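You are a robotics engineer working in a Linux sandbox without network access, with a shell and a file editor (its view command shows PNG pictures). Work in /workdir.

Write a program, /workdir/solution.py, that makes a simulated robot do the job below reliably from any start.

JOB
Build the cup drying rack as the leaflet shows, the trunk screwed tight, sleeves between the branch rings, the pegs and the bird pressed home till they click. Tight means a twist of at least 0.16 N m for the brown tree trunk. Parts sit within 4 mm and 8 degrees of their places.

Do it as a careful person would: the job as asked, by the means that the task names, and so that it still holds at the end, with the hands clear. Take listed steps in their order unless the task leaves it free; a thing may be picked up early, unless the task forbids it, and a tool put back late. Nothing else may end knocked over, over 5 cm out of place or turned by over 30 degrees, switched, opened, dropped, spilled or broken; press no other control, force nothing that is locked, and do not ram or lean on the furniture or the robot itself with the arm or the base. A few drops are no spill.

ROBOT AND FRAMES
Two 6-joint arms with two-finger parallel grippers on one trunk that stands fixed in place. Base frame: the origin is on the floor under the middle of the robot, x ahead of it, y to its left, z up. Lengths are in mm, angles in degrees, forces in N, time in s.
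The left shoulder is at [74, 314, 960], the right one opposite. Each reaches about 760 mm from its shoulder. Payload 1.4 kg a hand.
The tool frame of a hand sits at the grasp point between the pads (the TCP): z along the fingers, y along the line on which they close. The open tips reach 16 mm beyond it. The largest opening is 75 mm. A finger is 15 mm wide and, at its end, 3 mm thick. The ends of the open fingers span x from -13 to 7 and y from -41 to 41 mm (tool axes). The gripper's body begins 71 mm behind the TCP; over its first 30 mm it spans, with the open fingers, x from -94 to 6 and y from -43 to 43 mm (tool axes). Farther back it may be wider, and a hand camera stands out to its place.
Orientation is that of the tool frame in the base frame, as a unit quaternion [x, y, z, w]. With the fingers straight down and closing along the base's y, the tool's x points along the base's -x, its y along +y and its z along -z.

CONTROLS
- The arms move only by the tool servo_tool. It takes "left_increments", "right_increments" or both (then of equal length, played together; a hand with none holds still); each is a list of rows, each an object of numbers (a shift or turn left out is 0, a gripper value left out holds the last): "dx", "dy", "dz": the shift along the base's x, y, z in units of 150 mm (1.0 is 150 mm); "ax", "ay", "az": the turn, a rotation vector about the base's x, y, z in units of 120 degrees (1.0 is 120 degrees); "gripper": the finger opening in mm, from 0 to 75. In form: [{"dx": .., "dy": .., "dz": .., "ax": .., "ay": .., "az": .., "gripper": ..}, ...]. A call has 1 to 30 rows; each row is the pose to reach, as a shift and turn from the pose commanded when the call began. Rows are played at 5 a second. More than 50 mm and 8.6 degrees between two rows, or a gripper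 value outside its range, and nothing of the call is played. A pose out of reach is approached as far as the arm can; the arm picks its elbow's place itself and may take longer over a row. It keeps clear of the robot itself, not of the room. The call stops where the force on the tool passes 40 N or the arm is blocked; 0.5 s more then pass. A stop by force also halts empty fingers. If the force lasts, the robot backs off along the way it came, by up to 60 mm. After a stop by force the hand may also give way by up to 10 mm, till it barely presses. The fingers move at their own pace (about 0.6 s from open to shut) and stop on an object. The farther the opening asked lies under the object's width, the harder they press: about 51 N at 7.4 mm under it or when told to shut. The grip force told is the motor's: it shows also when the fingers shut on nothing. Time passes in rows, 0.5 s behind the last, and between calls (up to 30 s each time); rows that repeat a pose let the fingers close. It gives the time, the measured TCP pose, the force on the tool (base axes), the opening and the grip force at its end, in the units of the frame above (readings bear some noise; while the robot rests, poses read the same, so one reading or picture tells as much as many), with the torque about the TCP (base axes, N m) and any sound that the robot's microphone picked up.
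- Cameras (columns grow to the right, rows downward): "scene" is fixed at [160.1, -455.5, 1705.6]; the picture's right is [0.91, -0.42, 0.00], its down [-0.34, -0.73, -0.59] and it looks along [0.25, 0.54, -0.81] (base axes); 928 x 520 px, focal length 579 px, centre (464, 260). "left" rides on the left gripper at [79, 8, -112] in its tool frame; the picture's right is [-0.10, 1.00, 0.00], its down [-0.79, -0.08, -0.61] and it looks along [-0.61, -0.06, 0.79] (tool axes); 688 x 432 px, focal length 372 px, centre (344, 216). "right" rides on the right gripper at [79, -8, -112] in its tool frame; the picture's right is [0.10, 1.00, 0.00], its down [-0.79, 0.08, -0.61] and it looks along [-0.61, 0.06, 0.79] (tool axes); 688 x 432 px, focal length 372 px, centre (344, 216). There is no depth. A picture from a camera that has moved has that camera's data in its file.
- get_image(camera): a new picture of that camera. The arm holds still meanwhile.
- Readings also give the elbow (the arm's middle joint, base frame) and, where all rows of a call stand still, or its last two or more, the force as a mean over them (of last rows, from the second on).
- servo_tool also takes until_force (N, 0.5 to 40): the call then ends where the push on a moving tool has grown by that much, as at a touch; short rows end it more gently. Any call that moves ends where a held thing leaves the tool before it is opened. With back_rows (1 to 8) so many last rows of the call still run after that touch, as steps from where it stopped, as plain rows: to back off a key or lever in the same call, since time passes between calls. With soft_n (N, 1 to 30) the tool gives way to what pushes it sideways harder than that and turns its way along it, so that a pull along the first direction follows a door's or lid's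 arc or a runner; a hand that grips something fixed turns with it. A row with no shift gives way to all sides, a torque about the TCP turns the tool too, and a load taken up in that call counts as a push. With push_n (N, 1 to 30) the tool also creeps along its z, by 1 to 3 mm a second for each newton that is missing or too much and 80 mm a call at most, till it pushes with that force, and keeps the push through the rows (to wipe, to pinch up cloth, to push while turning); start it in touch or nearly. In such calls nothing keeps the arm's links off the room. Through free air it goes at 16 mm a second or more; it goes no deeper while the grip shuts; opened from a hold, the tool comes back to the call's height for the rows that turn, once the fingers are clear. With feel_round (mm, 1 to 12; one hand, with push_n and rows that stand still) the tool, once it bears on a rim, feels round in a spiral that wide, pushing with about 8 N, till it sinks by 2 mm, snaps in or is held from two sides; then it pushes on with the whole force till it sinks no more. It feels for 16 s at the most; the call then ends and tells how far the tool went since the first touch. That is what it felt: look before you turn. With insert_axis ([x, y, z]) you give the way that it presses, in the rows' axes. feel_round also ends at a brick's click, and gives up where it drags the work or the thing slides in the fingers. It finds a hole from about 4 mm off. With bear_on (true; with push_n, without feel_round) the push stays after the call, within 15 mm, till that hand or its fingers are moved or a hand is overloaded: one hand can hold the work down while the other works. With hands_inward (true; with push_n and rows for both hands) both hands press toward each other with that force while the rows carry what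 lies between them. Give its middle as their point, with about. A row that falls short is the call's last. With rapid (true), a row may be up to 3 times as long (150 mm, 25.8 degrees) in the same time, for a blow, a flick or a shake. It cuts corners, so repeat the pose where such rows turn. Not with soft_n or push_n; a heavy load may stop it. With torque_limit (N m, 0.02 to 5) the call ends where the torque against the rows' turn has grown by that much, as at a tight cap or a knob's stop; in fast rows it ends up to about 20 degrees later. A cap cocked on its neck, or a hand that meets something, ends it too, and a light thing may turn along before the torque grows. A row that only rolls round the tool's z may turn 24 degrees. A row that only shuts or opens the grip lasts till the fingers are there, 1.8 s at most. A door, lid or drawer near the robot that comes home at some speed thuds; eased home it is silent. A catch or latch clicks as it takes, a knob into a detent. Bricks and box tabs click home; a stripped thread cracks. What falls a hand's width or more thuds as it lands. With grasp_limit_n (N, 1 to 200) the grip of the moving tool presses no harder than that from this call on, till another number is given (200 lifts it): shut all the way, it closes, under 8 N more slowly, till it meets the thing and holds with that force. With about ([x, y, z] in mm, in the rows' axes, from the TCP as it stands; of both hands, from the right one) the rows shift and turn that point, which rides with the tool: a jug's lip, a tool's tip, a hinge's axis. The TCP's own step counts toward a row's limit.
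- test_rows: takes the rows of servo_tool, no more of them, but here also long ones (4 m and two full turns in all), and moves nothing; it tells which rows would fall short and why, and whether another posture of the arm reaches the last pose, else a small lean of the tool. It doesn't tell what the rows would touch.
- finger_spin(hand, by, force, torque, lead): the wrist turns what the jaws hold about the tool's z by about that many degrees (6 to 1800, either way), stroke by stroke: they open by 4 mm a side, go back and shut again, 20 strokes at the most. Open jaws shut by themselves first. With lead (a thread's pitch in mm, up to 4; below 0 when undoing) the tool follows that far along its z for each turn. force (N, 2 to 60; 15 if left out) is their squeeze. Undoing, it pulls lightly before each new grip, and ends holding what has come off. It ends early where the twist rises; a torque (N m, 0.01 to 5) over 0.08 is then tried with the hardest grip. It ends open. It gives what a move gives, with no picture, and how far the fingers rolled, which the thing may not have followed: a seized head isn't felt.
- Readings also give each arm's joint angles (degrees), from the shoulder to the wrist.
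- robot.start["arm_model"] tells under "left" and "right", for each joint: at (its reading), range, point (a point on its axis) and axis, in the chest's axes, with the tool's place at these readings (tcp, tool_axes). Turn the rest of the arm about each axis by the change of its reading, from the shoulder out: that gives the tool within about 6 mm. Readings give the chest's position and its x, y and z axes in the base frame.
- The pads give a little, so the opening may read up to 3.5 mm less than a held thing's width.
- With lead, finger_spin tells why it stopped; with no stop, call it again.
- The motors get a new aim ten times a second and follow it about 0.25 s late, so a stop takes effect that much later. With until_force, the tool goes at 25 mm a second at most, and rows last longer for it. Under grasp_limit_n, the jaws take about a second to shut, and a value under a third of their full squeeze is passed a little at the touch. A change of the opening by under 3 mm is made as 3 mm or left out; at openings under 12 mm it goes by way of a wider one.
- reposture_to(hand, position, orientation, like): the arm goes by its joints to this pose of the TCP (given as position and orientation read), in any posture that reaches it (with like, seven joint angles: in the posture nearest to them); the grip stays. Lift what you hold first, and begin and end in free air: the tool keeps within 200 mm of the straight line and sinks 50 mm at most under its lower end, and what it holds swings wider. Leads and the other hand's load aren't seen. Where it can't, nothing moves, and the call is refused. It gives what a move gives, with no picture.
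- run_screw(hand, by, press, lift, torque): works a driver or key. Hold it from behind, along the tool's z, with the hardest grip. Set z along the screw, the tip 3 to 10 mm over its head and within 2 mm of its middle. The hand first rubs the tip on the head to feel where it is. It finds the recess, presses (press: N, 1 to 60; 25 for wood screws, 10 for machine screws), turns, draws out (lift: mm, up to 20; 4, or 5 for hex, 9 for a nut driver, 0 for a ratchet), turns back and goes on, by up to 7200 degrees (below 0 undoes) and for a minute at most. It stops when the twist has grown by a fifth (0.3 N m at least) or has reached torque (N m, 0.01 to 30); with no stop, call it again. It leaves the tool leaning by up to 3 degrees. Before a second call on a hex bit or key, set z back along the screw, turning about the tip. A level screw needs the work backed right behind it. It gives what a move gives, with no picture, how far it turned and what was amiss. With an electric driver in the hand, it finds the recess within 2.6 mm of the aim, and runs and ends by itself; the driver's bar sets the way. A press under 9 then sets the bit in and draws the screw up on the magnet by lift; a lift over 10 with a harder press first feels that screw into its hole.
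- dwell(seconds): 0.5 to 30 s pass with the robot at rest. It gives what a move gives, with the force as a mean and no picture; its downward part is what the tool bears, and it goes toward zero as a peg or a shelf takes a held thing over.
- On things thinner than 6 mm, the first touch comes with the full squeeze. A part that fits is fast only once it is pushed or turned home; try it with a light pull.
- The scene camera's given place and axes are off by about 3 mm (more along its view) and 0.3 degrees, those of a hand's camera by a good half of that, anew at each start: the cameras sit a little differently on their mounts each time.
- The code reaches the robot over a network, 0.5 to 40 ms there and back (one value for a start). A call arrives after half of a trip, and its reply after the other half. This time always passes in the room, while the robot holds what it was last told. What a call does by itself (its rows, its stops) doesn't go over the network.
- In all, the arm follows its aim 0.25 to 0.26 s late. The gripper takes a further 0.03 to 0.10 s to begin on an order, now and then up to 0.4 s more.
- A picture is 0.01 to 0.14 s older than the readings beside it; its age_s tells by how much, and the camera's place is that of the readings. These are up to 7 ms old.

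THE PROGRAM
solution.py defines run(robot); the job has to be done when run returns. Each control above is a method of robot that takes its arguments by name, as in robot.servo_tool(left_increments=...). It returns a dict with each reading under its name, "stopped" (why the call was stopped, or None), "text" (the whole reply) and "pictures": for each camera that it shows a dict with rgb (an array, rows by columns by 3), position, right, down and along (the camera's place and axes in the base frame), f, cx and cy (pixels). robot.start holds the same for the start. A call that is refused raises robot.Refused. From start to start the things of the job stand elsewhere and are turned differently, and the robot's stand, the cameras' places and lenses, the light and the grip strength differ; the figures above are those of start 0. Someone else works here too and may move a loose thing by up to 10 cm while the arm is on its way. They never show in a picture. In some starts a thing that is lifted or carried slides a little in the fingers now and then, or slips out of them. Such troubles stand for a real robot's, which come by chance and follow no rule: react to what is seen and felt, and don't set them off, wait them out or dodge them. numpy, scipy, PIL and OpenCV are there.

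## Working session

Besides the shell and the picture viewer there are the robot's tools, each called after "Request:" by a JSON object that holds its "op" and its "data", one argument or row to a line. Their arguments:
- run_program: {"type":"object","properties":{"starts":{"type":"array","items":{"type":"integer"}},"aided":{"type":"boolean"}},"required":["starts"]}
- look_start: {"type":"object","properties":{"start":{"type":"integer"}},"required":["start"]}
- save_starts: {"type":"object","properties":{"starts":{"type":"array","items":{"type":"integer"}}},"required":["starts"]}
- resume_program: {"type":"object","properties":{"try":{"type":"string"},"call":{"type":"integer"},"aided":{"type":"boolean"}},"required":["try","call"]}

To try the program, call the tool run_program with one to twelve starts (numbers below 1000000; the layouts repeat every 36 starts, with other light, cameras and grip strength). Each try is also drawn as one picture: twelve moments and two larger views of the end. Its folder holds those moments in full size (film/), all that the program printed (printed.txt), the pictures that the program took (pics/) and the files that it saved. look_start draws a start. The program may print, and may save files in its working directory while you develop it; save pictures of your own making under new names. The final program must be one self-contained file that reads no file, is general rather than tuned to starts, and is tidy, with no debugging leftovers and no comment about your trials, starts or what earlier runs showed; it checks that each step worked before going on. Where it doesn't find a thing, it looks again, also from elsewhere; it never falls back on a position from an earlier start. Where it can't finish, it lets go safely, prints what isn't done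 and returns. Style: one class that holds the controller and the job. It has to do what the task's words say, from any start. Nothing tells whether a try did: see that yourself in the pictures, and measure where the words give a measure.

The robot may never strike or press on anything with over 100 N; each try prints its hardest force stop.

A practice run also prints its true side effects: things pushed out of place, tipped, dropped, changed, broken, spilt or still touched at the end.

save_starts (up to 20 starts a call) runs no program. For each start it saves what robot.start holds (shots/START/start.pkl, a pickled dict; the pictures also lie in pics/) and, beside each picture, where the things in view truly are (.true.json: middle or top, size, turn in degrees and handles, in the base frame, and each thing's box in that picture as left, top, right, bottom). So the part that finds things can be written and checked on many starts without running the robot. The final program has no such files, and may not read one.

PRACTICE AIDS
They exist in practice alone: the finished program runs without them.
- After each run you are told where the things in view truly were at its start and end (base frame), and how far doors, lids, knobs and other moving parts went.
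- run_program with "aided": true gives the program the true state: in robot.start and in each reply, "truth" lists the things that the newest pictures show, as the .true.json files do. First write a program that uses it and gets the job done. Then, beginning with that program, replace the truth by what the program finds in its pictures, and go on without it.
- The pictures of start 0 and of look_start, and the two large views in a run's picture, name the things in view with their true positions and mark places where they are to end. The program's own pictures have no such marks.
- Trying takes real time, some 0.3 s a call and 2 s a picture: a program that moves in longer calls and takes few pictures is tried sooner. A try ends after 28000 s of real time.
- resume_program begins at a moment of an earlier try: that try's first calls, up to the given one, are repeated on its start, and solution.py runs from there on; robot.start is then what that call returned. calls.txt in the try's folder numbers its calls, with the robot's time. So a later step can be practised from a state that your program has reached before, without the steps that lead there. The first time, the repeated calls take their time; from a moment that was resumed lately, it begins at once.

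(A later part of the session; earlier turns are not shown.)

```bash
cd /workdir && cat dev/geo.py dev/shapes.py
```

```text
"""Builds the cup drying rack with two soft arms, guided by the cameras on the hands."""
import re
from types import SimpleNamespace

import cv2
import numpy as np
from scipy.optimize import least_squares
from scipy.spatial import ConvexHull, cKDTree
from scipy.spatial.transform import Rotation

# ---------------------------------------------------------------- rigid motions (mm, degrees)

X, Y, Z = np.eye(3)


def shift(x=0.0, y=0.0, z=0.0):
    """Translation; the arguments may be arrays."""
    x, y, z = np.broadcast_arrays(x, y, z)
    pose = np.tile(np.eye(4), x.shape + (1, 1))
    pose[..., :3, 3] = np.stack([x, y, z], -1)
    return pose


def turn(axis, angle):
    """Rotation about the x (0), y (1) or z (2) axis; the angle may be an array."""
    angle = np.radians(angle)
    i, j = (axis + 1) % 3, (axis + 2) % 3
    pose = np.tile(np.eye(4), np.shape(angle) + (1, 1))
    pose[..., i, i] = pose[..., j, j] = np.cos(angle)
    pose[..., j, i] = np.sin(angle)
    pose[..., i, j] = -np.sin(angle)
    return pose


def to_pose(vector):
    """Pose from a shift and a rotation vector."""
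    vector = np.asarray(vector, float)
    pose = shift(*np.moveaxis(vector[..., :3], -1, 0))
    pose[..., :3, :3] = Rotation.from_rotvec(vector[..., 3:], degrees=True).as_matrix()
    return pose


def to_vector(pose):
    spin = Rotation.from_matrix(pose[..., :3, :3]).as_rotvec(degrees=True)
    return np.concatenate([pose[..., :3, 3], spin], -1)


def apply(pose, points):
    points = np.asarray(points, float)
    if points.ndim == 1:
        return pose[..., :3, :3] @ points + pose[..., :3, 3]
    return points @ np.swapaxes(pose[..., :3, :3], -1, -2) + pose[..., None, :3, 3]


inv = np.linalg.inv
norm = np.linalg.norm


def wrap(angle, period=360.0):
    return (angle + period / 2) % period - period / 2


def yaw_of(pose):
    return bearing(pose[..., 0])


def bearing(way):
    return np.degrees(np.arctan2(way[..., 1], way[..., 0]))


def lean_of(pose):
    return np.degrees(np.arccos(np.clip(pose[..., 2, 2], -1, 1)))


def upright(pose):
    """The pose with its lean taken out."""
    return shift(*pose[:3, 3]) @ turn(2, yaw_of(pose))


def hand_down(yaw, tilt=0.0):
    """Fingers down, the camera behind them as seen along the yaw, the tips tilted ahead."""
    return turn(2, yaw) @ turn(1, 180.0 - np.asarray(tilt, float))


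def between(first, last, fractions):
    """Poses on the straight way from one pose to another."""
    fractions = np.asarray(fractions, float)[:, None]
    step = to_vector(inv(first) @ last)
    return first @ to_pose(fractions * step)


# ---------------------------------------------------------------- the arms

HANDS = ("left", "right")
OTHER = {"left": "right", "right": "left"}
ARM_FOOT = {"left": np.array([60.0, 300.0, 960.0]), "right": np.array([60.0, -300.0, 960.0])}
SHOULDER, UPPER_ARM, FOREARM, FOREARM_BEND, WRIST = 20.0, 264.0, 252.24, 13.76, 74.0
TCP_OFFSET = np.array([44.0, 0.0, 166.3])
JOINT_LOW = np.array([-148.0, -88.0, 20.0, -88.0, -88.0, -118.0])
JOINT_HIGH = np.array([148.0, 118.0, 175.0, 88.0, 88.0, 118.0])


def forward(hand, joints):
    """Tool pose for joint angles: swing, shoulder, elbow, wrist pitch, wrist yaw, roll."""
    swing, shoulder, elbow, pitch, yaw, roll = np.moveaxis(np.asarray(joints, float), -1, 0)
    return (shift(*ARM_FOOT[hand]) @ turn(2, swing) @ shift(SHOULDER)
            @ turn(1, shoulder) @ shift(z=UPPER_ARM)
            @ turn(1, elbow - FOREARM_BEND) @ shift(z=FOREARM)
            @ turn(1, pitch + FOREARM_BEND) @ shift(z=WRIST)
            @ turn(0, yaw) @ turn(2, roll) @ shift(*TCP_OFFSET))


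def inverse(hand, pose):
    """Joint angles for a tool pose; beyond the reach the elbow angle falls under its limit."""
    wrist = apply(pose, -TCP_OFFSET) - ARM_FOOT[hand]
    swing = np.degrees(np.arctan2(wrist[..., 1], wrist[..., 0]))
    rot = (turn(2, -swing) @ pose)[..., :3, :3]
    yaw = -np.arcsin(np.clip(rot[..., 1, 2], -1, 1))
    total = np.arctan2(rot[..., 0, 2], rot[..., 2, 2]) % (2 * np.pi)
    roll = np.arctan2(rot[..., 1, 0], rot[..., 1, 1])
    out = np.hypot(wrist[..., 0], wrist[..., 1]) - SHOULDER - WRIST * np.sin(total)
    up = wrist[..., 2] - WRIST * np.cos(total)
    cosine = (out ** 2 + up ** 2 - UPPER_ARM ** 2 - FOREARM ** 2) / (2 * UPPER_ARM * FOREARM)
    bend = np.arccos(np.clip(cosine, -1, 1)) - np.maximum(cosine - 1, 0)
    shoulder = np.arctan2(out, up) - np.arctan2(FOREARM * np.sin(bend), UPPER_ARM + FOREARM * np.cos(bend))
    shoulder, bend, total, yaw, roll = map(np.degrees, (shoulder, bend, total, yaw, roll))
    elbow = bend + FOREARM_BEND
    return np.stack([swing, shoulder, elbow, total - shoulder - elbow, yaw, roll], -1)


def joint_room(joints):
    """Degrees left to the nearest joint limit."""
    return np.minimum(joints - JOINT_LOW, JOINT_HIGH - joints).min(-1)


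def jacobian(hand, joints, point=(0.0, 0.0, 0.0)):
    """Shift (mm) and turn (degrees) of a point of the tool per degree of each joint."""
    poses = forward(hand, np.vstack([joints, joints + 0.01 * np.eye(6)]))
    places = apply(poses, point)
    spins = to_vector(poses[1:] @ inv(poses[0]))[:, 3:]
    return np.hstack([places[1:] - places[0], spins]).T / 0.01


def measured(hand, reply):
    """The joint angles that agree best with a reply's joint readings and its tool pose."""
    side = -1 if hand == "left" else 1
    joints = (np.delete(reply[hand + "_joint angles"], 2) - (0, 0, 0, 0, 90, 0)) * (side, 1, 1, 1, side, side)
    pose, guess = shift(*reply[hand + "_position"]), forward(hand, joints)
    pose[:3, :3] = Rotation.from_quat(reply[hand + "_orientation"]).as_matrix()
    weights = np.array([0.4, 0.4, 0.4, 0.6, 0.6, 0.6])
    slopes = jacobian(hand, joints) * weights[:, None]
    error = np.append(pose[:3, 3] - guess[:3, 3], to_vector(pose @ inv(guess))[3:]) * weights
    return joints + np.linalg.solve(slopes.T @ slopes + np.eye(6), slopes.T @ error)


def stepped(hand, first, last, length, angle, least=1):
    """Joint angles on the way from first to last, in steps that shift and turn the tool by no more than that."""
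    poses = forward(hand, np.linspace(first, last, 5))
    steps = to_vector(inv(poses[:-1]) @ poses[1:])
    count = 4 * max(norm(steps[:, :3], axis=1).max() / length, norm(steps[:, 3:], axis=1).max() / angle)
    return np.linspace(first, last, max(least, int(np.ceil(count))) + 1)[1:]


def raised(hand, joints, height, pull):
    """Joint angles with the tool higher and drawn in towards the arm's foot."""
    pose = forward(hand, joints)
    inward = ARM_FOOT[hand][:2] - pose[:2, 3]
    return inverse(hand, shift(*(pull * inward / norm(inward)), height) @ pose)


# ---------------------------------------------------------------- shapes, as unions of convex solids

def circle(radius, z=0.0, x=0.0, y=0.0, count=36):
    angle = np.arange(count) * 2 * np.pi / count
    return np.column_stack([x + radius * np.cos(angle), y + radius * np.sin(angle), np.full(count, float(z))])


def lathe(*profile):
    """Convex solid of revolution from (height, radius) pairs."""
    return np.vstack([circle(radius, z) for z, radius in profile])


def ball(centre, radius, count=140):
    k = np.arange(count) + 0.5
    z = 1 - 2 * k / count
    ring = np.sqrt(1 - z * z)
    return np.asarray(centre) + 1.012 * np.asarray(radius) * np.column_stack(
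        [ring * np.cos(2.39996 * k), ring * np.sin(2.39996 * k), z])


def wire(points, radius):
    return [np.vstack([ball(a, radius, 90), ball(b, radius, 90)]) for a, b in zip(points, points[1:])]


def box(xs, ys, zs):
    return np.array([(x, y, z) for x in xs for y in ys for z in zs], float)


def rim(radius, z=0.0, x=0.0, y=0.0, count=20):
    """Edge of a hole: points, and directions that lead from the material into the hole."""
    return np.hstack([circle(radius, z, x, y, count), -circle(1.0, count=count)])


def ledge(first, last, outward, count):
    return np.hstack([np.linspace(first, last, count), np.tile(outward, (count, 1))])


def cloud(solids, cell=4.0):
    """Points all over the skins of solids."""
    points = [np.empty((0, 3))]
    for solid in solids:
        ends = solid[ConvexHull(solid).simplices]
        points.append(np.linspace(ends[:, 0], ends[:, 1], 24).reshape(-1, 3))
    points = np.vstack(points)
    return points[np.unique(np.round(points / cell), axis=0, return_index=True)[1]]


def model(colour, solids=(), marks=(), insets=()):
    """A shape: its solids, edges marked on it, and small shapes of other colours that belong to it."""
    return SimpleNamespace(colour=colour, solids=list(solids), marks=np.vstack([np.empty((0, 6)), *marks]),
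                           insets=list(insets), points=cloud(solids))


def peg_model(colour, length, pin=11.0, pin_r=3.6, collar_r=7.3, collar=2.5, r=5.95, planted=False):
    solids = [lathe((pin, collar_r), (pin + collar, collar_r)),
              np.vstack([circle(r, pin), ball((0, 0, length - r), r)])]
    return model(colour, solids + ([] if planted else [lathe((0, pin_r - 0.8), (1.2, pin_r), (pin, pin_r))]))


def trunk_model(foot_r=14.0, grip=14.0, cone_r=10.6, shoulder=80.0, r=5.8, top=172.0):
    return model("brown", [lathe((0, foot_r), (grip, foot_r), (shoulder, cone_r)),
                           lathe((shoulder, r), (top - 1.5, r), (top, r - 1.5))])


def ring_model(colour, reach, elbow=0.75, hub_r=14.0, hub=13.5, root_z=6.2, elbow_z=10.1, tip_z=23.7,
               r=3.14, tip_r=4.16, hole=6.3):
    solids = [lathe((0, hub_r), (hub, hub_r))]
    for angle in (45, 135, 225, 315):
        path = apply(turn(2, angle), [(hub_r - 1, 0, root_z), (elbow * reach, 0, elbow_z), (reach, 0, tip_z)])
        solids += wire(path, r) + [ball(path[-1], tip_r)]
    return model(colour, solids, [rim(hole, hub)])


def tube_model(colour, r, height, hole, chamfer, edge=0.6):
    wall = lathe((0, r - edge), (edge, r), (height - edge, r), (height, r - edge))
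    return model(colour, [wall], [rim(hole, height - chamfer, count=30)])


def hoop_model(planted=False, r=3.15, bend=18.0, top=62.0, half=6.0, length=11.0, low=54.3, high=70.7, edge=2.7):
    angle = np.radians(np.arange(0, 91, 22.5))
    side = [(0, 35, 11.5 + r)] + [(0, 35 - bend + bend * np.cos(a), top - bend + bend * np.sin(a)) for a in angle]
    path = np.array(side + [(0, -y, z) for _, y, z in side[::-1]])
    low, high = np.array([-half, -length, low]), np.array([half, length, high])
    block = np.vstack([box(*zip(low + cut, high - cut)) for cut in edge * (1 - np.eye(3))])
    pins = [lathe((0, 1.7), (1.5, 2.7), (14, 2.7)) + (0, y, 0) for y in (-35, 35)]
    return model("white", wire(path, r) + [block] + ([] if planted else pins))


def bird_model():
    beak = apply(shift(-12.1, 0, 28) @ turn(1, -90), lathe((0, 2.0), (4, 0.2)))
    tail = apply(shift(7, 0, 20.5) @ turn(1, -18), box((0, 12.6), (-2.9, 2.9), (-2, 2)))
    return model("red", [np.vstack([lathe((0, 11), (14, 11)), ball((0, 0, 15.5), 11.4, 300)]),
                         ball((-5.2, 0, 28.2), 7.1), tail], insets=[model("yellow", [beak])])


def posed(shape, pose):
    """The same shape, described in another frame."""
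    marks = np.hstack([apply(pose, shape.marks[:, :3]), shape.marks[:, 3:] @ pose[:3, :3].T])
    return SimpleNamespace(colour=shape.colour, solids=[apply(pose, solid) for solid in shape.solids], marks=marks,
                           insets=[], points=apply(pose, shape.points))


# The base: origin in the middle of its top, x towards the pegs.
BASE_HALF = np.array([133.0, 88.0])
STUD, WELL, CLEARING = (14.0, 36.0), (14.0, -48.0), (-45.0, 0.0)
YELLOW_HOLES, TEAL_HOLES = ([(x, y) for y in (-60.0, -20.0, 20.0, 60.0)] for x in (70.0, 112.0))
HOOP_PLACES = [(x, 0.0) for x in (-31.0, -58.0, -85.0, -112.0)]
BASE_EDGE = model("lawn", marks=([ledge((-124, 85 * s, 0), (124, 85 * s, 0), (0, s, 0), 50) for s in (-1, 1)]
                                 + [ledge((130 * s, -79, 0), (130 * s, 79, 0), (s, 0, 0), 34) for s in (-1, 1)]))
BASE = model("lawn", marks=([rim(9.8, 0, x, y) for x, y in YELLOW_HOLES + TEAL_HOLES]
                            + [rim(3.1, 0, x, y, 12) for x, _ in HOOP_PLACES for y in (-35, 35)]
                            + [rim(20.5, 0, *WELL, 40), BASE_EDGE.marks]))

# A finger's cross sections: z, x from, x to, inner and outer y beyond half the opening.
FINGER = np.array([(16, -6, 6, 0, 3), (0, -17, 7, 0, 6), (-30, -45, 7.5, 1, 14), (-55, -92, 8, 2, 27),
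                   (-68, -94, 8, 2, 27)], float)


def hand_solids(width):
    """Fingers and gripper body in the tool frame."""
    solids = [box((-94, 9), (-45, 45), (-95, -62))]
    for side in (-1, 1):
        cuts = [box(cut[1:3], side * (width / 2 + cut[3:]), cut[:1]) for cut in FINGER]
        solids += [np.vstack(pair) for pair in zip(cuts, cuts[1:])]
    return solids


CAMERA_AT = {"left": np.array([87.0, 9.0, -123.0]), "right": np.array([87.0, -9.0, -123.0])}


def hand_distance(hand, widths, points, roll=0.0):
    """Distance of points, given in the tool frame, from the fingers, the gripper, the wrist and the camera.

    The fingers count at one opening, or at all openings between two.
    """
    x, y, z = np.moveaxis(points, -1, 0)
    narrow, wide = np.broadcast_to(widths, 2)

    def beyond(value, low, high):
        return np.maximum(np.maximum(low - value, value - high), 0)

    back, front, inner, outer = (np.interp(-z, -FINGER[:, 0], FINGER[:, k]) for k in range(1, 5))
    finger = ((0.7 * np.maximum(back - x, 0) + np.maximum(x - front, 0)) ** 2
              + beyond(np.abs(y), narrow / 2 + inner, wide / 2 + outer) ** 2 + beyond(z, -68, 16) ** 2)
    body = beyond(x, -94, 8) ** 2 + beyond(y, -43, 43) ** 2 + beyond(z, -101, -66) ** 2
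    wrist = beyond(np.hypot(x + 44, y), 0, 36) ** 2 + beyond(z, -275, -101) ** 2
    rod = np.sqrt(beyond(x, -20, 87) ** 2 + y ** 2 + (z + 124) ** 2) - 12
    camera = norm(points - CAMERA_AT[hand], axis=-1) - 21
    motor = norm(points + TCP_OFFSET + apply(turn(2, -roll), 58 * X), axis=-1) - 38
    return np.min([np.sqrt(np.min([finger, body, wrist], axis=0)), rod, camera, motor], axis=0)
```

```bash
cd /workdir && cat dev/vis.py dev/kit.py
```

```text
# ---------------------------------------------------------------- pictures

# hue, half width of the hue band (degrees), least saturation
COLOURS = {"lawn": (90, 22, 0.22), "yellow": (49, 11, 0.50), "teal": (173, 24, 0.40), "green": (110, 27, 0.40),
           "orange": (29, 13, 0.55), "brown": (33, 14, 0.52), "pink": (346, 22, 0.22), "red": (4, 14, 0.55),
           "blue": (209, 18, 0.45), "purple": (274, 24, 0.25)}
SWELL = 0.4  # pixels by which blur may swell an outline


def ramp(value, low, high):
    return np.clip((value - low) / (high - low), 0, 1)


def likeness(rgb, colour):
    """How much each pixel of a float picture looks like a named colour, from 0 to 1."""
    hue, saturation, value = np.moveaxis(cv2.cvtColor(rgb, cv2.COLOR_RGB2HSV), -1, 0)
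    if colour == "white":
        return ramp(saturation, 0.50, 0.35) * ramp(value, 35, 60)
    if colour == "black":
        return ramp(value / np.percentile(value, 92), 0.36, 0.26)
    middle, width, least = COLOURS[colour]
    return (ramp(np.abs(wrap(hue - middle)), width + 4, width - 4)
            * ramp(saturation, least - 0.08, least + 0.08) * ramp(value, 22, 42))


def make_view(picture, pose):
    """A picture with its camera's pose and lens, and a mask of what is hidden in it."""
    rgb = cv2.GaussianBlur(np.asarray(picture["rgb"], np.float32), (0, 0), 0.7)
    return SimpleNamespace(rgb=rgb, pose=pose, f=picture["f"], centre=np.array([picture["cx"], picture["cy"]]) - 0.5,
                           hidden=np.zeros(rgb.shape[:2], np.uint8))


def pixels(view, seen):
    """Pixels of points that are given in the camera's frame."""
    return view.centre + view.f * seen[..., :2] / np.maximum(seen[..., 2:], 5.0)


def project(view, points):
    return pixels(view, apply(inv(view.pose), points))


def on_level(view, pixel, z):
    """Where the rays through pixels meet the level at height z."""
    pixel = np.asarray(pixel, float)
    ray = np.concatenate([(pixel - view.centre) / view.f, np.ones(pixel.shape[:-1] + (1,))], -1) @ view.pose[:3, :3].T
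    return view.pose[:3, 3] + ray * (z - view.pose[2, 3]) / np.minimum(ray[..., 2:], -1e-3)


def paint(view, solids, pose, grow=0):
    """Mask of the pixels that solids cover."""
    mask = np.zeros(view.rgb.shape[:2], np.uint8)
    to_camera = inv(view.pose) @ pose
    for solid in solids:
        seen = apply(to_camera, solid)
        if seen[:, 2].max() > 10:
            cv2.fillConvexPoly(mask, cv2.convexHull(np.round(8 * pixels(view, seen)).astype(np.int32)), 1, shift=3)
    return cv2.dilate(mask, np.ones((2 * grow + 1, 2 * grow + 1), np.uint8)) if grow else mask


def pick_out(mask, pixel, outside):
    """A mask's values at pixels, with a stand-in for those outside the picture."""
    col, row = np.round(pixel).astype(int).T
    inside = (col >= 2) & (row >= 2) & (col < mask.shape[1] - 2) & (row < mask.shape[0] - 2)
    return np.where(inside, mask[np.where(inside, row, 0), np.where(inside, col, 0)], outside)


def outline(view, shape, pose, hidden, most=None):
    """The visible edges of a shape: points in its own frame, and their outward directions in the picture."""
    to_camera = inv(view.pose) @ pose
    points, normals = [np.empty((0, 3))], [np.empty((0, 2))]
    for solid in shape.solids:
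        seen = apply(to_camera, solid)
        if seen[:, 2].min() < 15:
            continue
        flat = pixels(view, seen)
        hull = cv2.convexHull(flat.astype(np.float32), returnPoints=False).ravel()
        following = np.roll(hull, -1)
        side = flat[following] - flat[hull]
        length = norm(side, axis=1) + 1e-9
        ends = np.cumsum(length)
        along = np.arange(1.0, ends[-1], max(2.5, ends[-1] / 200))
        k = np.searchsorted(ends, along)
        part = (1 - (ends[k] - along) / length[k])[:, None]
        points.append(solid[hull[k]] * (1 - part) + solid[following[k]] * part)
        normals.append(np.column_stack([side[k, 1], -side[k, 0]]) / length[k, None])
    points, normals = np.vstack(points), np.vstack(normals)
    if shape.solids:
        free = pick_out(paint(view, shape.solids, pose), pixels(view, apply(to_camera, points)) + 2.2 * normals, 1) == 0
        points, normals = points[free], normals[free]
    if len(shape.marks):
        spots, ways = shape.marks[:, :3], shape.marks[:, 3:]
        flat = pixels(view, apply(to_camera, spots))
        side = pixels(view, apply(to_camera, spots + 0.1 * np.cross(Z, ways))) - flat
        across = np.column_stack([side[:, 1], -side[:, 0]]) / (norm(side, axis=1, keepdims=True) + 1e-9)
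        across *= np.sign(((pixels(view, apply(to_camera, spots + 0.1 * ways)) - flat) * across).sum(1))[:, None]
        points, normals = np.vstack([points, spots]), np.vstack([normals, across])
    if hidden is None:
        return points[::1 + len(points) // most], normals[::1 + len(points) // most]
    seen = apply(to_camera, points)
    free = (pick_out(hidden, pixels(view, seen), 1) == 0) & (seen[:, 2] > 15)
    return points[free], normals[free]


def find_edges(view, flat, normals, reach, colours, keep):
    """The likeliest edges along each normal, of that point's colour: their offsets in pixels and their weights."""
    steps = np.arange(-reach - 6, reach + 3.01, 0.5)
    grid = (flat[:, None] + steps[None, :, None] * normals[:, None]).astype(np.float32)
    side = np.column_stack([normals[:, 1], -normals[:, 0]]).astype(np.float32)[:, None]
    rgb = sum(cv2.remap(view.rgb, grid + k * side, None, cv2.INTER_LINEAR, borderMode=cv2.BORDER_REPLICATE)
              for k in (-1, 0, 1)) / 3

    def at(values, distance):
        """Values that many pixels outside each candidate edge."""
        return np.roll(values, -int(2 * distance), axis=1)[:, 12:-6]

    before, here, after = (norm(at(rgb, k + 1) - at(rgb, k - 1), axis=-1) for k in (-0.5, 0, 0.5))
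    like = sum(likeness(rgb, colour) * (colours == colour)[:, None] for colour in np.unique(colours))
    colour, contrast = colours[0], here / (at(rgb, 0).mean(-1) + 25)
    # Towards its outline a glossy part takes on the tint of what is near it.
    inner = np.max([at(like, -1.5), at(like, -2.5), 0.8 * at(like, -4), 0.6 * at(like, -6)], axis=0)
    outer = at(like, 2.5)
    if colour == "teal":  # between the fingers it looks black
        inner = np.maximum(inner, 0.8 * ramp(at(rgb, -2.5).max(-1), 36, 26))
    if colour == "white":
        pale = rgb.min(-1) / (rgb.max(-1) + 5)
        inner, outer = np.maximum(inner, ramp(at(pale, -2) - at(pale, 2), 0.05, 0.15)), 0.0
    peak = (here >= before) & (here > after)
    weight = peak * contrast ** 2 / (contrast ** 2 + 0.09 ** 2) * inner * (1 - 0.5 * outer)
    offset = steps[12:-6] + 0.25 * (before - after) / np.minimum(before - 2 * here + after, -1e-6)
    best = np.argsort(-weight, axis=1)[:, :keep]
    return np.take_along_axis(offset, best, 1), np.take_along_axis(weight, best, 1)


def spread(shifts, turns, frame=np.eye(4)):
    """Doubt about a pose, as a factor of its covariance: standard shifts along and turns about the axes of a frame."""
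    factor = np.zeros((6, 6))
    factor[:3, :3], factor[3:, 3:] = frame[:3, :3] * shifts, frame[:3, :3] * turns
    factor[:3, 3:] = np.cross(frame[:3, 3], np.radians(factor[3:, 3:]).T).T
    return factor


def summed(*doubts):
    """The doubt that independent doubts add up to."""
    both = np.hstack(doubts)
    return np.linalg.cholesky(both @ both.T + 1e-9 * np.eye(6))


def rarity(normals):
    """Weights, one in all, under which the ends of a long outline count for nearly as much as its sides."""
    weights = 1 / np.sqrt((normals @ normals.T > 0.92).sum(1))
    return weights / weights.sum()


def best_guess(slope, offset, weight, range_px, draws):
    """The state that brings most of an outline onto edges. Each round draws its guesses like the best of the last."""
    slope, offset, weight = (np.float32(values) for values in (slope, offset, weight))
    dice, size = np.random.default_rng(0), slope.shape[1]
    trials = 1.3 * dice.standard_normal((draws, size))
    trials[0] = 0
    for width in np.geomspace(max(1.5, range_px / 3), 1.2, 4):
        miss = (np.float32(trials) @ slope.T)[..., None] - offset
        score = (weight * np.exp(-0.5 * (miss / np.float32(width)) ** 2)).max(-1).sum(-1) - 0.005 * (trials ** 2).sum(1)
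        best = trials[np.argsort(-score)[:24]]
        factor = np.linalg.cholesky(0.5 * np.cov(best.T) + 0.002 * np.eye(size))
        parents = best[dice.integers(12, size=draws // 2)]
        trials = np.vstack([best, parents + dice.standard_normal(parents.shape) @ factor.T])
    return best[0]


def fit(view, shape, pose, doubt, hidden=None, draws=1500):
    """Moves a shape, within the doubt about its pose, till its outline lies on the picture's edges.

    Gives the pose, the doubt left, and the outline's points that found an edge: their count, their share, and as
    score their share weighted by rarity.
    """
    hidden = view.hidden if hidden is None else hidden
    result = SimpleNamespace(pose=pose, share=0.0, score=0.0, count=0, doubt=doubt)
    doubt = np.column_stack([doubt, np.zeros(6)])  # the last unknown is how far blur swells the outline
    state, size = np.zeros(doubt.shape[1]), doubt.shape[1]
    for stage, widths in enumerate(((2.0, 1.5), (1.5, 1.0, 0.8), (0.8, 0.6, 0.6))):
        now = pose @ to_pose(doubt @ state)
        outlines = [outline(view, piece, now, hidden) for piece in [shape] + shape.insets]
        points, normals = map(np.vstack, zip(*outlines))
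        if len(points) < 12:
            return result
        colours = np.repeat([piece.colour for piece in [shape] + shape.insets], [len(some) for some, _ in outlines])
        nearby = inv(view.pose) @ pose @ to_pose((state + 0.01 * np.vstack([np.zeros(size), np.eye(size)])) @ doubt.T)
        flats = pixels(view, apply(nearby, points))
        slope = ((flats[1:] - flats[0]) * normals).sum(-1).T / 0.01
        range_px = np.median(norm(slope, axis=1))
        reach = int(np.clip(3 * range_px, 4, 30)) if stage == 0 else 4
        slope[:, -1] = SWELL
        swollen = flats[0] + SWELL * state[-1] * normals
        offset, weight = find_edges(view, swollen, normals, reach, colours, 6 if stage == 0 else 3)
        step = np.zeros(size)
        if stage == 0 and range_px > 0.7:
            some = slice(None, None, 1 + len(points) // 160)
            step = best_guess(slope[some], offset[some], weight[some] * rarity(normals[some])[:, None], range_px, draws)
        for width in widths:
            miss = offset - (slope @ step)[:, None]
            trust = weight * np.exp(-0.25 * (miss / width) ** 2)
            best = np.arange(len(miss)), trust.argmax(1)
            weights = trust[best] * min(1.0, 150 / len(points))
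            normal = slope.T @ (slope * weights[:, None]) + np.eye(size)
            step = np.linalg.solve(normal, slope.T @ (weights * offset[best]) - state)
        state = state + step
    found = (weight * (np.abs(offset - (slope @ step)[:, None]) < 1.2)).max(1) > 0.3
    return SimpleNamespace(pose=pose @ to_pose(doubt @ state), share=found.mean(), count=int(found.sum()),
                           score=found @ rarity(normals),
                           doubt=doubt[:, :-1] @ np.linalg.cholesky(inv(normal)[:-1, :-1]))


def proposals(view, shape, rests, wanted, count):
    """Poses at which a shape may rest: its outline is slid over the parts of the picture that have its colour.

    rests are the ways of resting, as poses over the origin; wanted tells which of many places count.
    """
    like = likeness(view.rgb, shape.colour) * (view.hidden == 0)
    soft = cv2.GaussianBlur(view.rgb, (0, 0), 0.8)
    level = soft.mean(-1, keepdims=True) + 25
    slopes = [cv2.Sobel(soft, cv2.CV_32F, 1 - k, k) / (4 * level) for k in (0, 1)]
    edges = np.stack([norm(np.cos(a) * slopes[0] + np.sin(a) * slopes[1], axis=-1) for a in np.arange(8) * np.pi / 8])
    edges = np.where(view.hidden, 0.3, edges ** 2 / (edges ** 2 + 0.12 ** 2)).astype(np.float32)
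    like = np.where(view.hidden, 1.0, like).astype(np.float32)
    size = np.array(like.shape[::-1])
    slides = np.stack(np.meshgrid(*[np.arange(-24, 25, 2)] * 2), -1).reshape(-1, 2)
    cells = cv2.resize(like * (view.hidden == 0), tuple(size // 40), interpolation=cv2.INTER_AREA)
    middle, found = shape.points.mean(0), []
    for cell in np.argwhere(cells > 0.02):
        seed = (cell[::-1] + 0.5) * size / (size // 40)
        for rest in rests:
            centre = apply(rest, middle)
            places = on_level(view, seed + slides, centre[2]) - centre
            allowed = wanted(places + centre)
            if not allowed.any():
                continue
            pose = shift(*places[len(slides) // 2]) @ rest
            points, normals = outline(view, shape, pose, None, 70)
            if len(points) < 20:
                continue
            flat = project(view, apply(pose, points))
            way = np.round(np.arctan2(normals[:, 1], normals[:, 0]) * 8 / np.pi).astype(int) % 8
            on, within, without = (np.round(flat + k * normals + slides[:, None]).astype(int) for k in (0, -2.5, 3))
            inside = ((on > 3) & (on < size - 4)).all(-1)
            on, within, without = (np.clip(spots, 0, size - 1) for spots in (on, within, without))
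            score = edges[way, on[..., 1], on[..., 0]] * like[within[..., 1], within[..., 0]]
            if shape.colour != "white":
                score *= 1 - 0.5 * like[without[..., 1], without[..., 0]]
            score = np.where(inside, score, 0.15).mean(1) * allowed
            found.append((score.max(), shift(*places[score.argmax()]) @ rest))
    chosen = []
    for score, pose in sorted(found, key=lambda entry: -entry[0]):
        if score > 0.25 and len(chosen) < count and all(
                norm(to_vector(inv(pose) @ other) * (1, 1, 1, 0.3, 0.3, 0.3)) > 8 for other in chosen):
            chosen.append(pose)
    return chosen


def top_down(view, values, z, xs, ys):
    """A map of picture values on the level z; 0 where that is hidden or out of view."""
    grid = np.stack([*np.meshgrid(xs, ys), np.full((len(ys), len(xs)), z)], -1)
    flat = project(view, grid).astype(np.float32)
    return cv2.remap(np.where(view.hidden, 0, values).astype(np.float32), flat, None, cv2.INTER_LINEAR)


def best_rectangle(chart, xs, ys, half, yaws):
    """The place and yaw at which a rectangle covers the largest sum of a map."""
    cell, best = xs[1] - xs[0], (-np.inf, None)
    span = np.arange(-int(norm(half) / cell) - 1, int(norm(half) / cell) + 2) * cell
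    grid = np.stack([*np.meshgrid(span, span), np.zeros((len(span),) * 2)], -1)
    for yaw in yaws:
        inside = ramp(half - np.abs(apply(turn(2, -yaw), grid)[..., :2]), -cell / 2, cell / 2).prod(-1)
        _, score, _, (col, row) = cv2.minMaxLoc(cv2.filter2D(chart, -1, inside, borderType=cv2.BORDER_CONSTANT))
        if score > best[0]:
            best = score, shift(xs[col], ys[row]) @ turn(2, yaw)
    return best[0] * cell ** 2 / (4 * half.prod()), best[1]


# ---------------------------------------------------------------- the kit and the leaflet

TABLE, TRAY_FLOOR, TRAY_RIM, BASE_TOP = 745.0, 749.0, 762.0, 765.0
TRAYS = {"left": ("purple", np.array([146.0, 108.5])), "right": ("black", np.array([146.0, 118.5]))}
TRUNK_TOP = 172.0
TIGHT = 0.16  # N m
IN_SIGHT = 33.0  # how far the tilt may swing a part's foot towards the camera before it leaves the picture


def kind(name, hand, shape, thick, pinch, depth, tilts, *, standing=None, period=5, gap=16.0,
         snaps=False, sides=(), slant=0.0, higher=0.0, shun=0.0):
    """A sort of part and how it is handled.

    thick: its width between the pads; gap: the further opening on the way to it.
    pinch: the least and greatest height above its foot at which it is held; higher: a second grip that much above.
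    depth: how far beyond the TCP it is held; shun: how far a much tilted hand stays back from its axis.
    tilts: the least, best and greatest tilt of the hand; sides: the yaws of the hand that fit its faces.
    standing: what shows of it where it is planted in its tray; period: the turn after which it looks the same.
    snaps: whether it clicks home; slant: its lean as it is put into its place.
    """
    least, best, most = tilts
    extra, tilt, yaw = np.meshgrid(np.unique([0.0, higher]), np.arange(least, most + 1, 5.0), np.arange(0, 360, 5.0),
                                   indexing="ij")
    height = np.clip(IN_SIGHT / np.sin(np.radians(tilt + 0.1)), *pinch) + extra
    grasps = shift(z=height) @ hand_down(yaw, tilt) @ shift(-shun * ramp(tilt, 20, 35), 0, -depth)
    fits, merit = np.isin(yaw, sides), -0.04 * np.abs(tilt - best) - 0.001 * (tilt - best) ** 2 - 0.12 * extra
    if not sides:
        limbs = shape.points[norm(shape.points[:, :2], axis=1) > thick / 2 + 4.5]
        room = hand_distance(hand, (thick, thick + gap), apply(inv(grasps), limbs)).min(-1, initial=9)
        fits, merit = room > 0.5, merit + 0.4 * np.minimum(room, 4)
    blind = inv(grasps)[..., 0, 3] - IN_SIGHT - 1
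    return SimpleNamespace(name=name, hand=hand, shape=shape, standing=standing or shape, planted=bool(standing),
                           thick=thick, gap=gap, period=period, snaps=snaps, slant=slant,
                           grasps=grasps, fits=fits, merit=merit, blind=blind)


TRUNK = kind("trunk", "right", trunk_model(), 11.6, (112, 112), 0, (5, 10, 45), gap=32)
YELLOW = kind("yellow peg", "left", peg_model("yellow", 61), 11.9, (47, 47), 0, (10, 22, 45), snaps=True,
              standing=peg_model("yellow", 61, planted=True))
TEAL = kind("teal peg", "left", peg_model("teal", 106), 11.9, (58, 86), 0, (10, 20, 45), snaps=True,
            standing=peg_model("teal", 106, planted=True))
HOOP = kind("hoop", "left", hoop_model(), 12, (64, 64), 0, (0, 12, 25), standing=hoop_model(planted=True), period=180,
            sides=(90, 270))
HOLDER = kind("holder", "right", tube_model("blue", 20, 52, 17, 0.0), 40, (40, 40), 3, (0, 10, 35), slant=13.0)
GREEN, ORANGE, PINK = (kind(colour + " ring", "right", ring_model(colour, reach), 28, (10.5, 10.5), 10.5, (0, 15, 40),
                            period=90, shun=3)
                       for colour, reach in (("green", 47.0), ("orange", 39.4), ("pink", 31.4)))
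SLEEVE = kind("sleeve", "right", tube_model("brown", 11, 20, 6.4, 1.25), 22, (14, 14), 9, (0, 15, 45))
BIRD = kind("bird", "right", bird_model(), 22.4, (15, 15), 6, (0, 15, 50), period=360, snaps=True, higher=11.0)

# Each step: the part, its place on the base, the height at which it enters and the height at which it sits.
LEAFLET = ([(TRUNK, STUD, 16.0, 6.0)]
           + [(YELLOW, hole, 0.0, -11.5) for hole in YELLOW_HOLES]
           + [(TEAL, hole, 0.0, -11.5) for hole in TEAL_HOLES]
           + [(HOOP, place, 0.0, -12.0) for place in HOOP_PLACES]
           + [(HOLDER, WELL, 0.0, -12.0)]
           + [(part, STUD, TRUNK_TOP, seat) for part, seat in
              ((GREEN, 80.0), (SLEEVE, 94.0), (ORANGE, 114.0), (SLEEVE, 128.0), (PINK, 148.0), (BIRD, 162.0))])

# Where a part is landed, try after try: that far towards the camera and to the side of its place.
# From 3 mm off or more it is swept across the place.
PROBES = [(0, 0), (0, 0), (0, 0), (-1.3, 0), (1.3, 0), (0, 1.3), (0, -1.3), (-2.6, 0), (2.6, 0), (-3, 0)]
SWEEPS = [(0.3, 0), (4, 0), (0, 0), (-3, 0), (4, 1), (4, -1), (-1.5, 0), (1.8, 0), (6, 0), (-5, 0)]

FRICTION_LAG = np.array([0.35, 1.45, 0.7, 1.25, 1.1, 0.7])  # degrees by which each joint trails its aim
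STIFFNESS = np.array([80.0, 80.0, 80.0, 10.0, 10.0, 10.0])  # N m per radian
SHOULDER_ONLY = np.eye(6)[1]
STAND_FRONT, STAND_TOP = 166.0, 868.0  # the plate that carries the arms


def tray_rim(hand):
    """Points along the rim of a hand's tray."""
    corners = (TRAYS[hand][1] - 3) * np.array([(1, 1), (-1, 1), (-1, -1), (1, -1)])
    flat = np.linspace(corners, np.roll(corners, 1, axis=0), 60).reshape(-1, 2)
    return np.vstack([np.column_stack([flat, np.full(len(flat), z)]) for z in (TRAY_RIM - 6, TRAY_RIM)])


def best_spin(sort, rating):
    """For each yaw of the hand on a part, the best rating among the yaws that the part's symmetry makes alike."""
    spins = rating.reshape(rating.shape[:-1] + (-1, sort.period // 5))
    return np.broadcast_to(spins.max(-2, keepdims=True), spins.shape).reshape(rating.shape).copy()


def slanted(grasp, slant):
    """The lean of a part towards the camera's side, given the hand's pose in the part's frame."""
    side = turn(2, yaw_of(grasp))
    return side @ turn(1, slant) @ inv(side)


def see_standing(view, sort, pose):
    """The fit of a part that stands near a pose. It may lean in its hole, or be farther off than thought."""
    spin = min(4, sort.period / 30)
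    best = fit(view, sort.standing, pose, spread((4, 4, 1.2), (0.6, 0.6, spin)), draws=3000)
    for start, doubt in ((best.pose, spread((2, 2, 1.2), (0.6, 0.6, spin))),
                         (pose, spread((6, 6, 2.5), (0.6, 0.6, 2 * spin))),
                         (best.pose, spread((3, 3, 1.2), (3, 3, spin)))):
        if best.score < 0.8:
            found = fit(view, sort.standing, start, doubt, draws=4000)
            found = fit(view, sort.standing, found.pose, spread((1.5, 1.5, 1.2), (0.6, 0.6, spin)))
            best = found if found.score > best.score + 0.12 else best
    return best


def yield_under(hand, joints, point, force, twist=0.0):
    """How far the joints' aims must lead for the tool to exert a force at a point and a twist about the vertical."""
    slopes = jacobian(hand, joints, point)
    return np.degrees((np.degrees(slopes[:3].T @ force) / 1000 + slopes[5] * twist) / STIFFNESS)
```

```bash
cd /workdir && tail -30 solution.py && grep -n "^class \|^def run" solution.py && md5sum solution.py && cp solution.py dev/final_v1.py
```

```text
        for hand in (self.active, OTHER[self.active]):
            self.park(hand)

    def report(self):
        """Prints what is not done, or not sure."""
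        left = [step[0].name for step in LEAFLET[len(self.seated):]]
        if left:
            self.doubts.append("not put in: " + ", ".join(left))
        if self.firm < 2:
            self.doubts.append("the trunk is not screwed tight")
        print("Not done or not sure: " + "; ".join(self.doubts) if self.doubts else "The rack is built.")

    def build(self):
        """Does the job. Where it can't go on, it lets go safely and tells what is left."""
        try:
            self.prepare()
            self.assemble()
        except self.troubles as trouble:
            self.doubts.append(str(trouble))
        for _ in range(3):
            try:
                self.withdraw()
                break
            except self.troubles as trouble:
                print("Could not get clear at once:", trouble)
        self.report()


def run(robot):
    RackBuilder(robot).build()
710:class RackBuilder:
1816:def run(robot):
50d9e93cdc485d3f1f065f97de1eb842  solution.py
```

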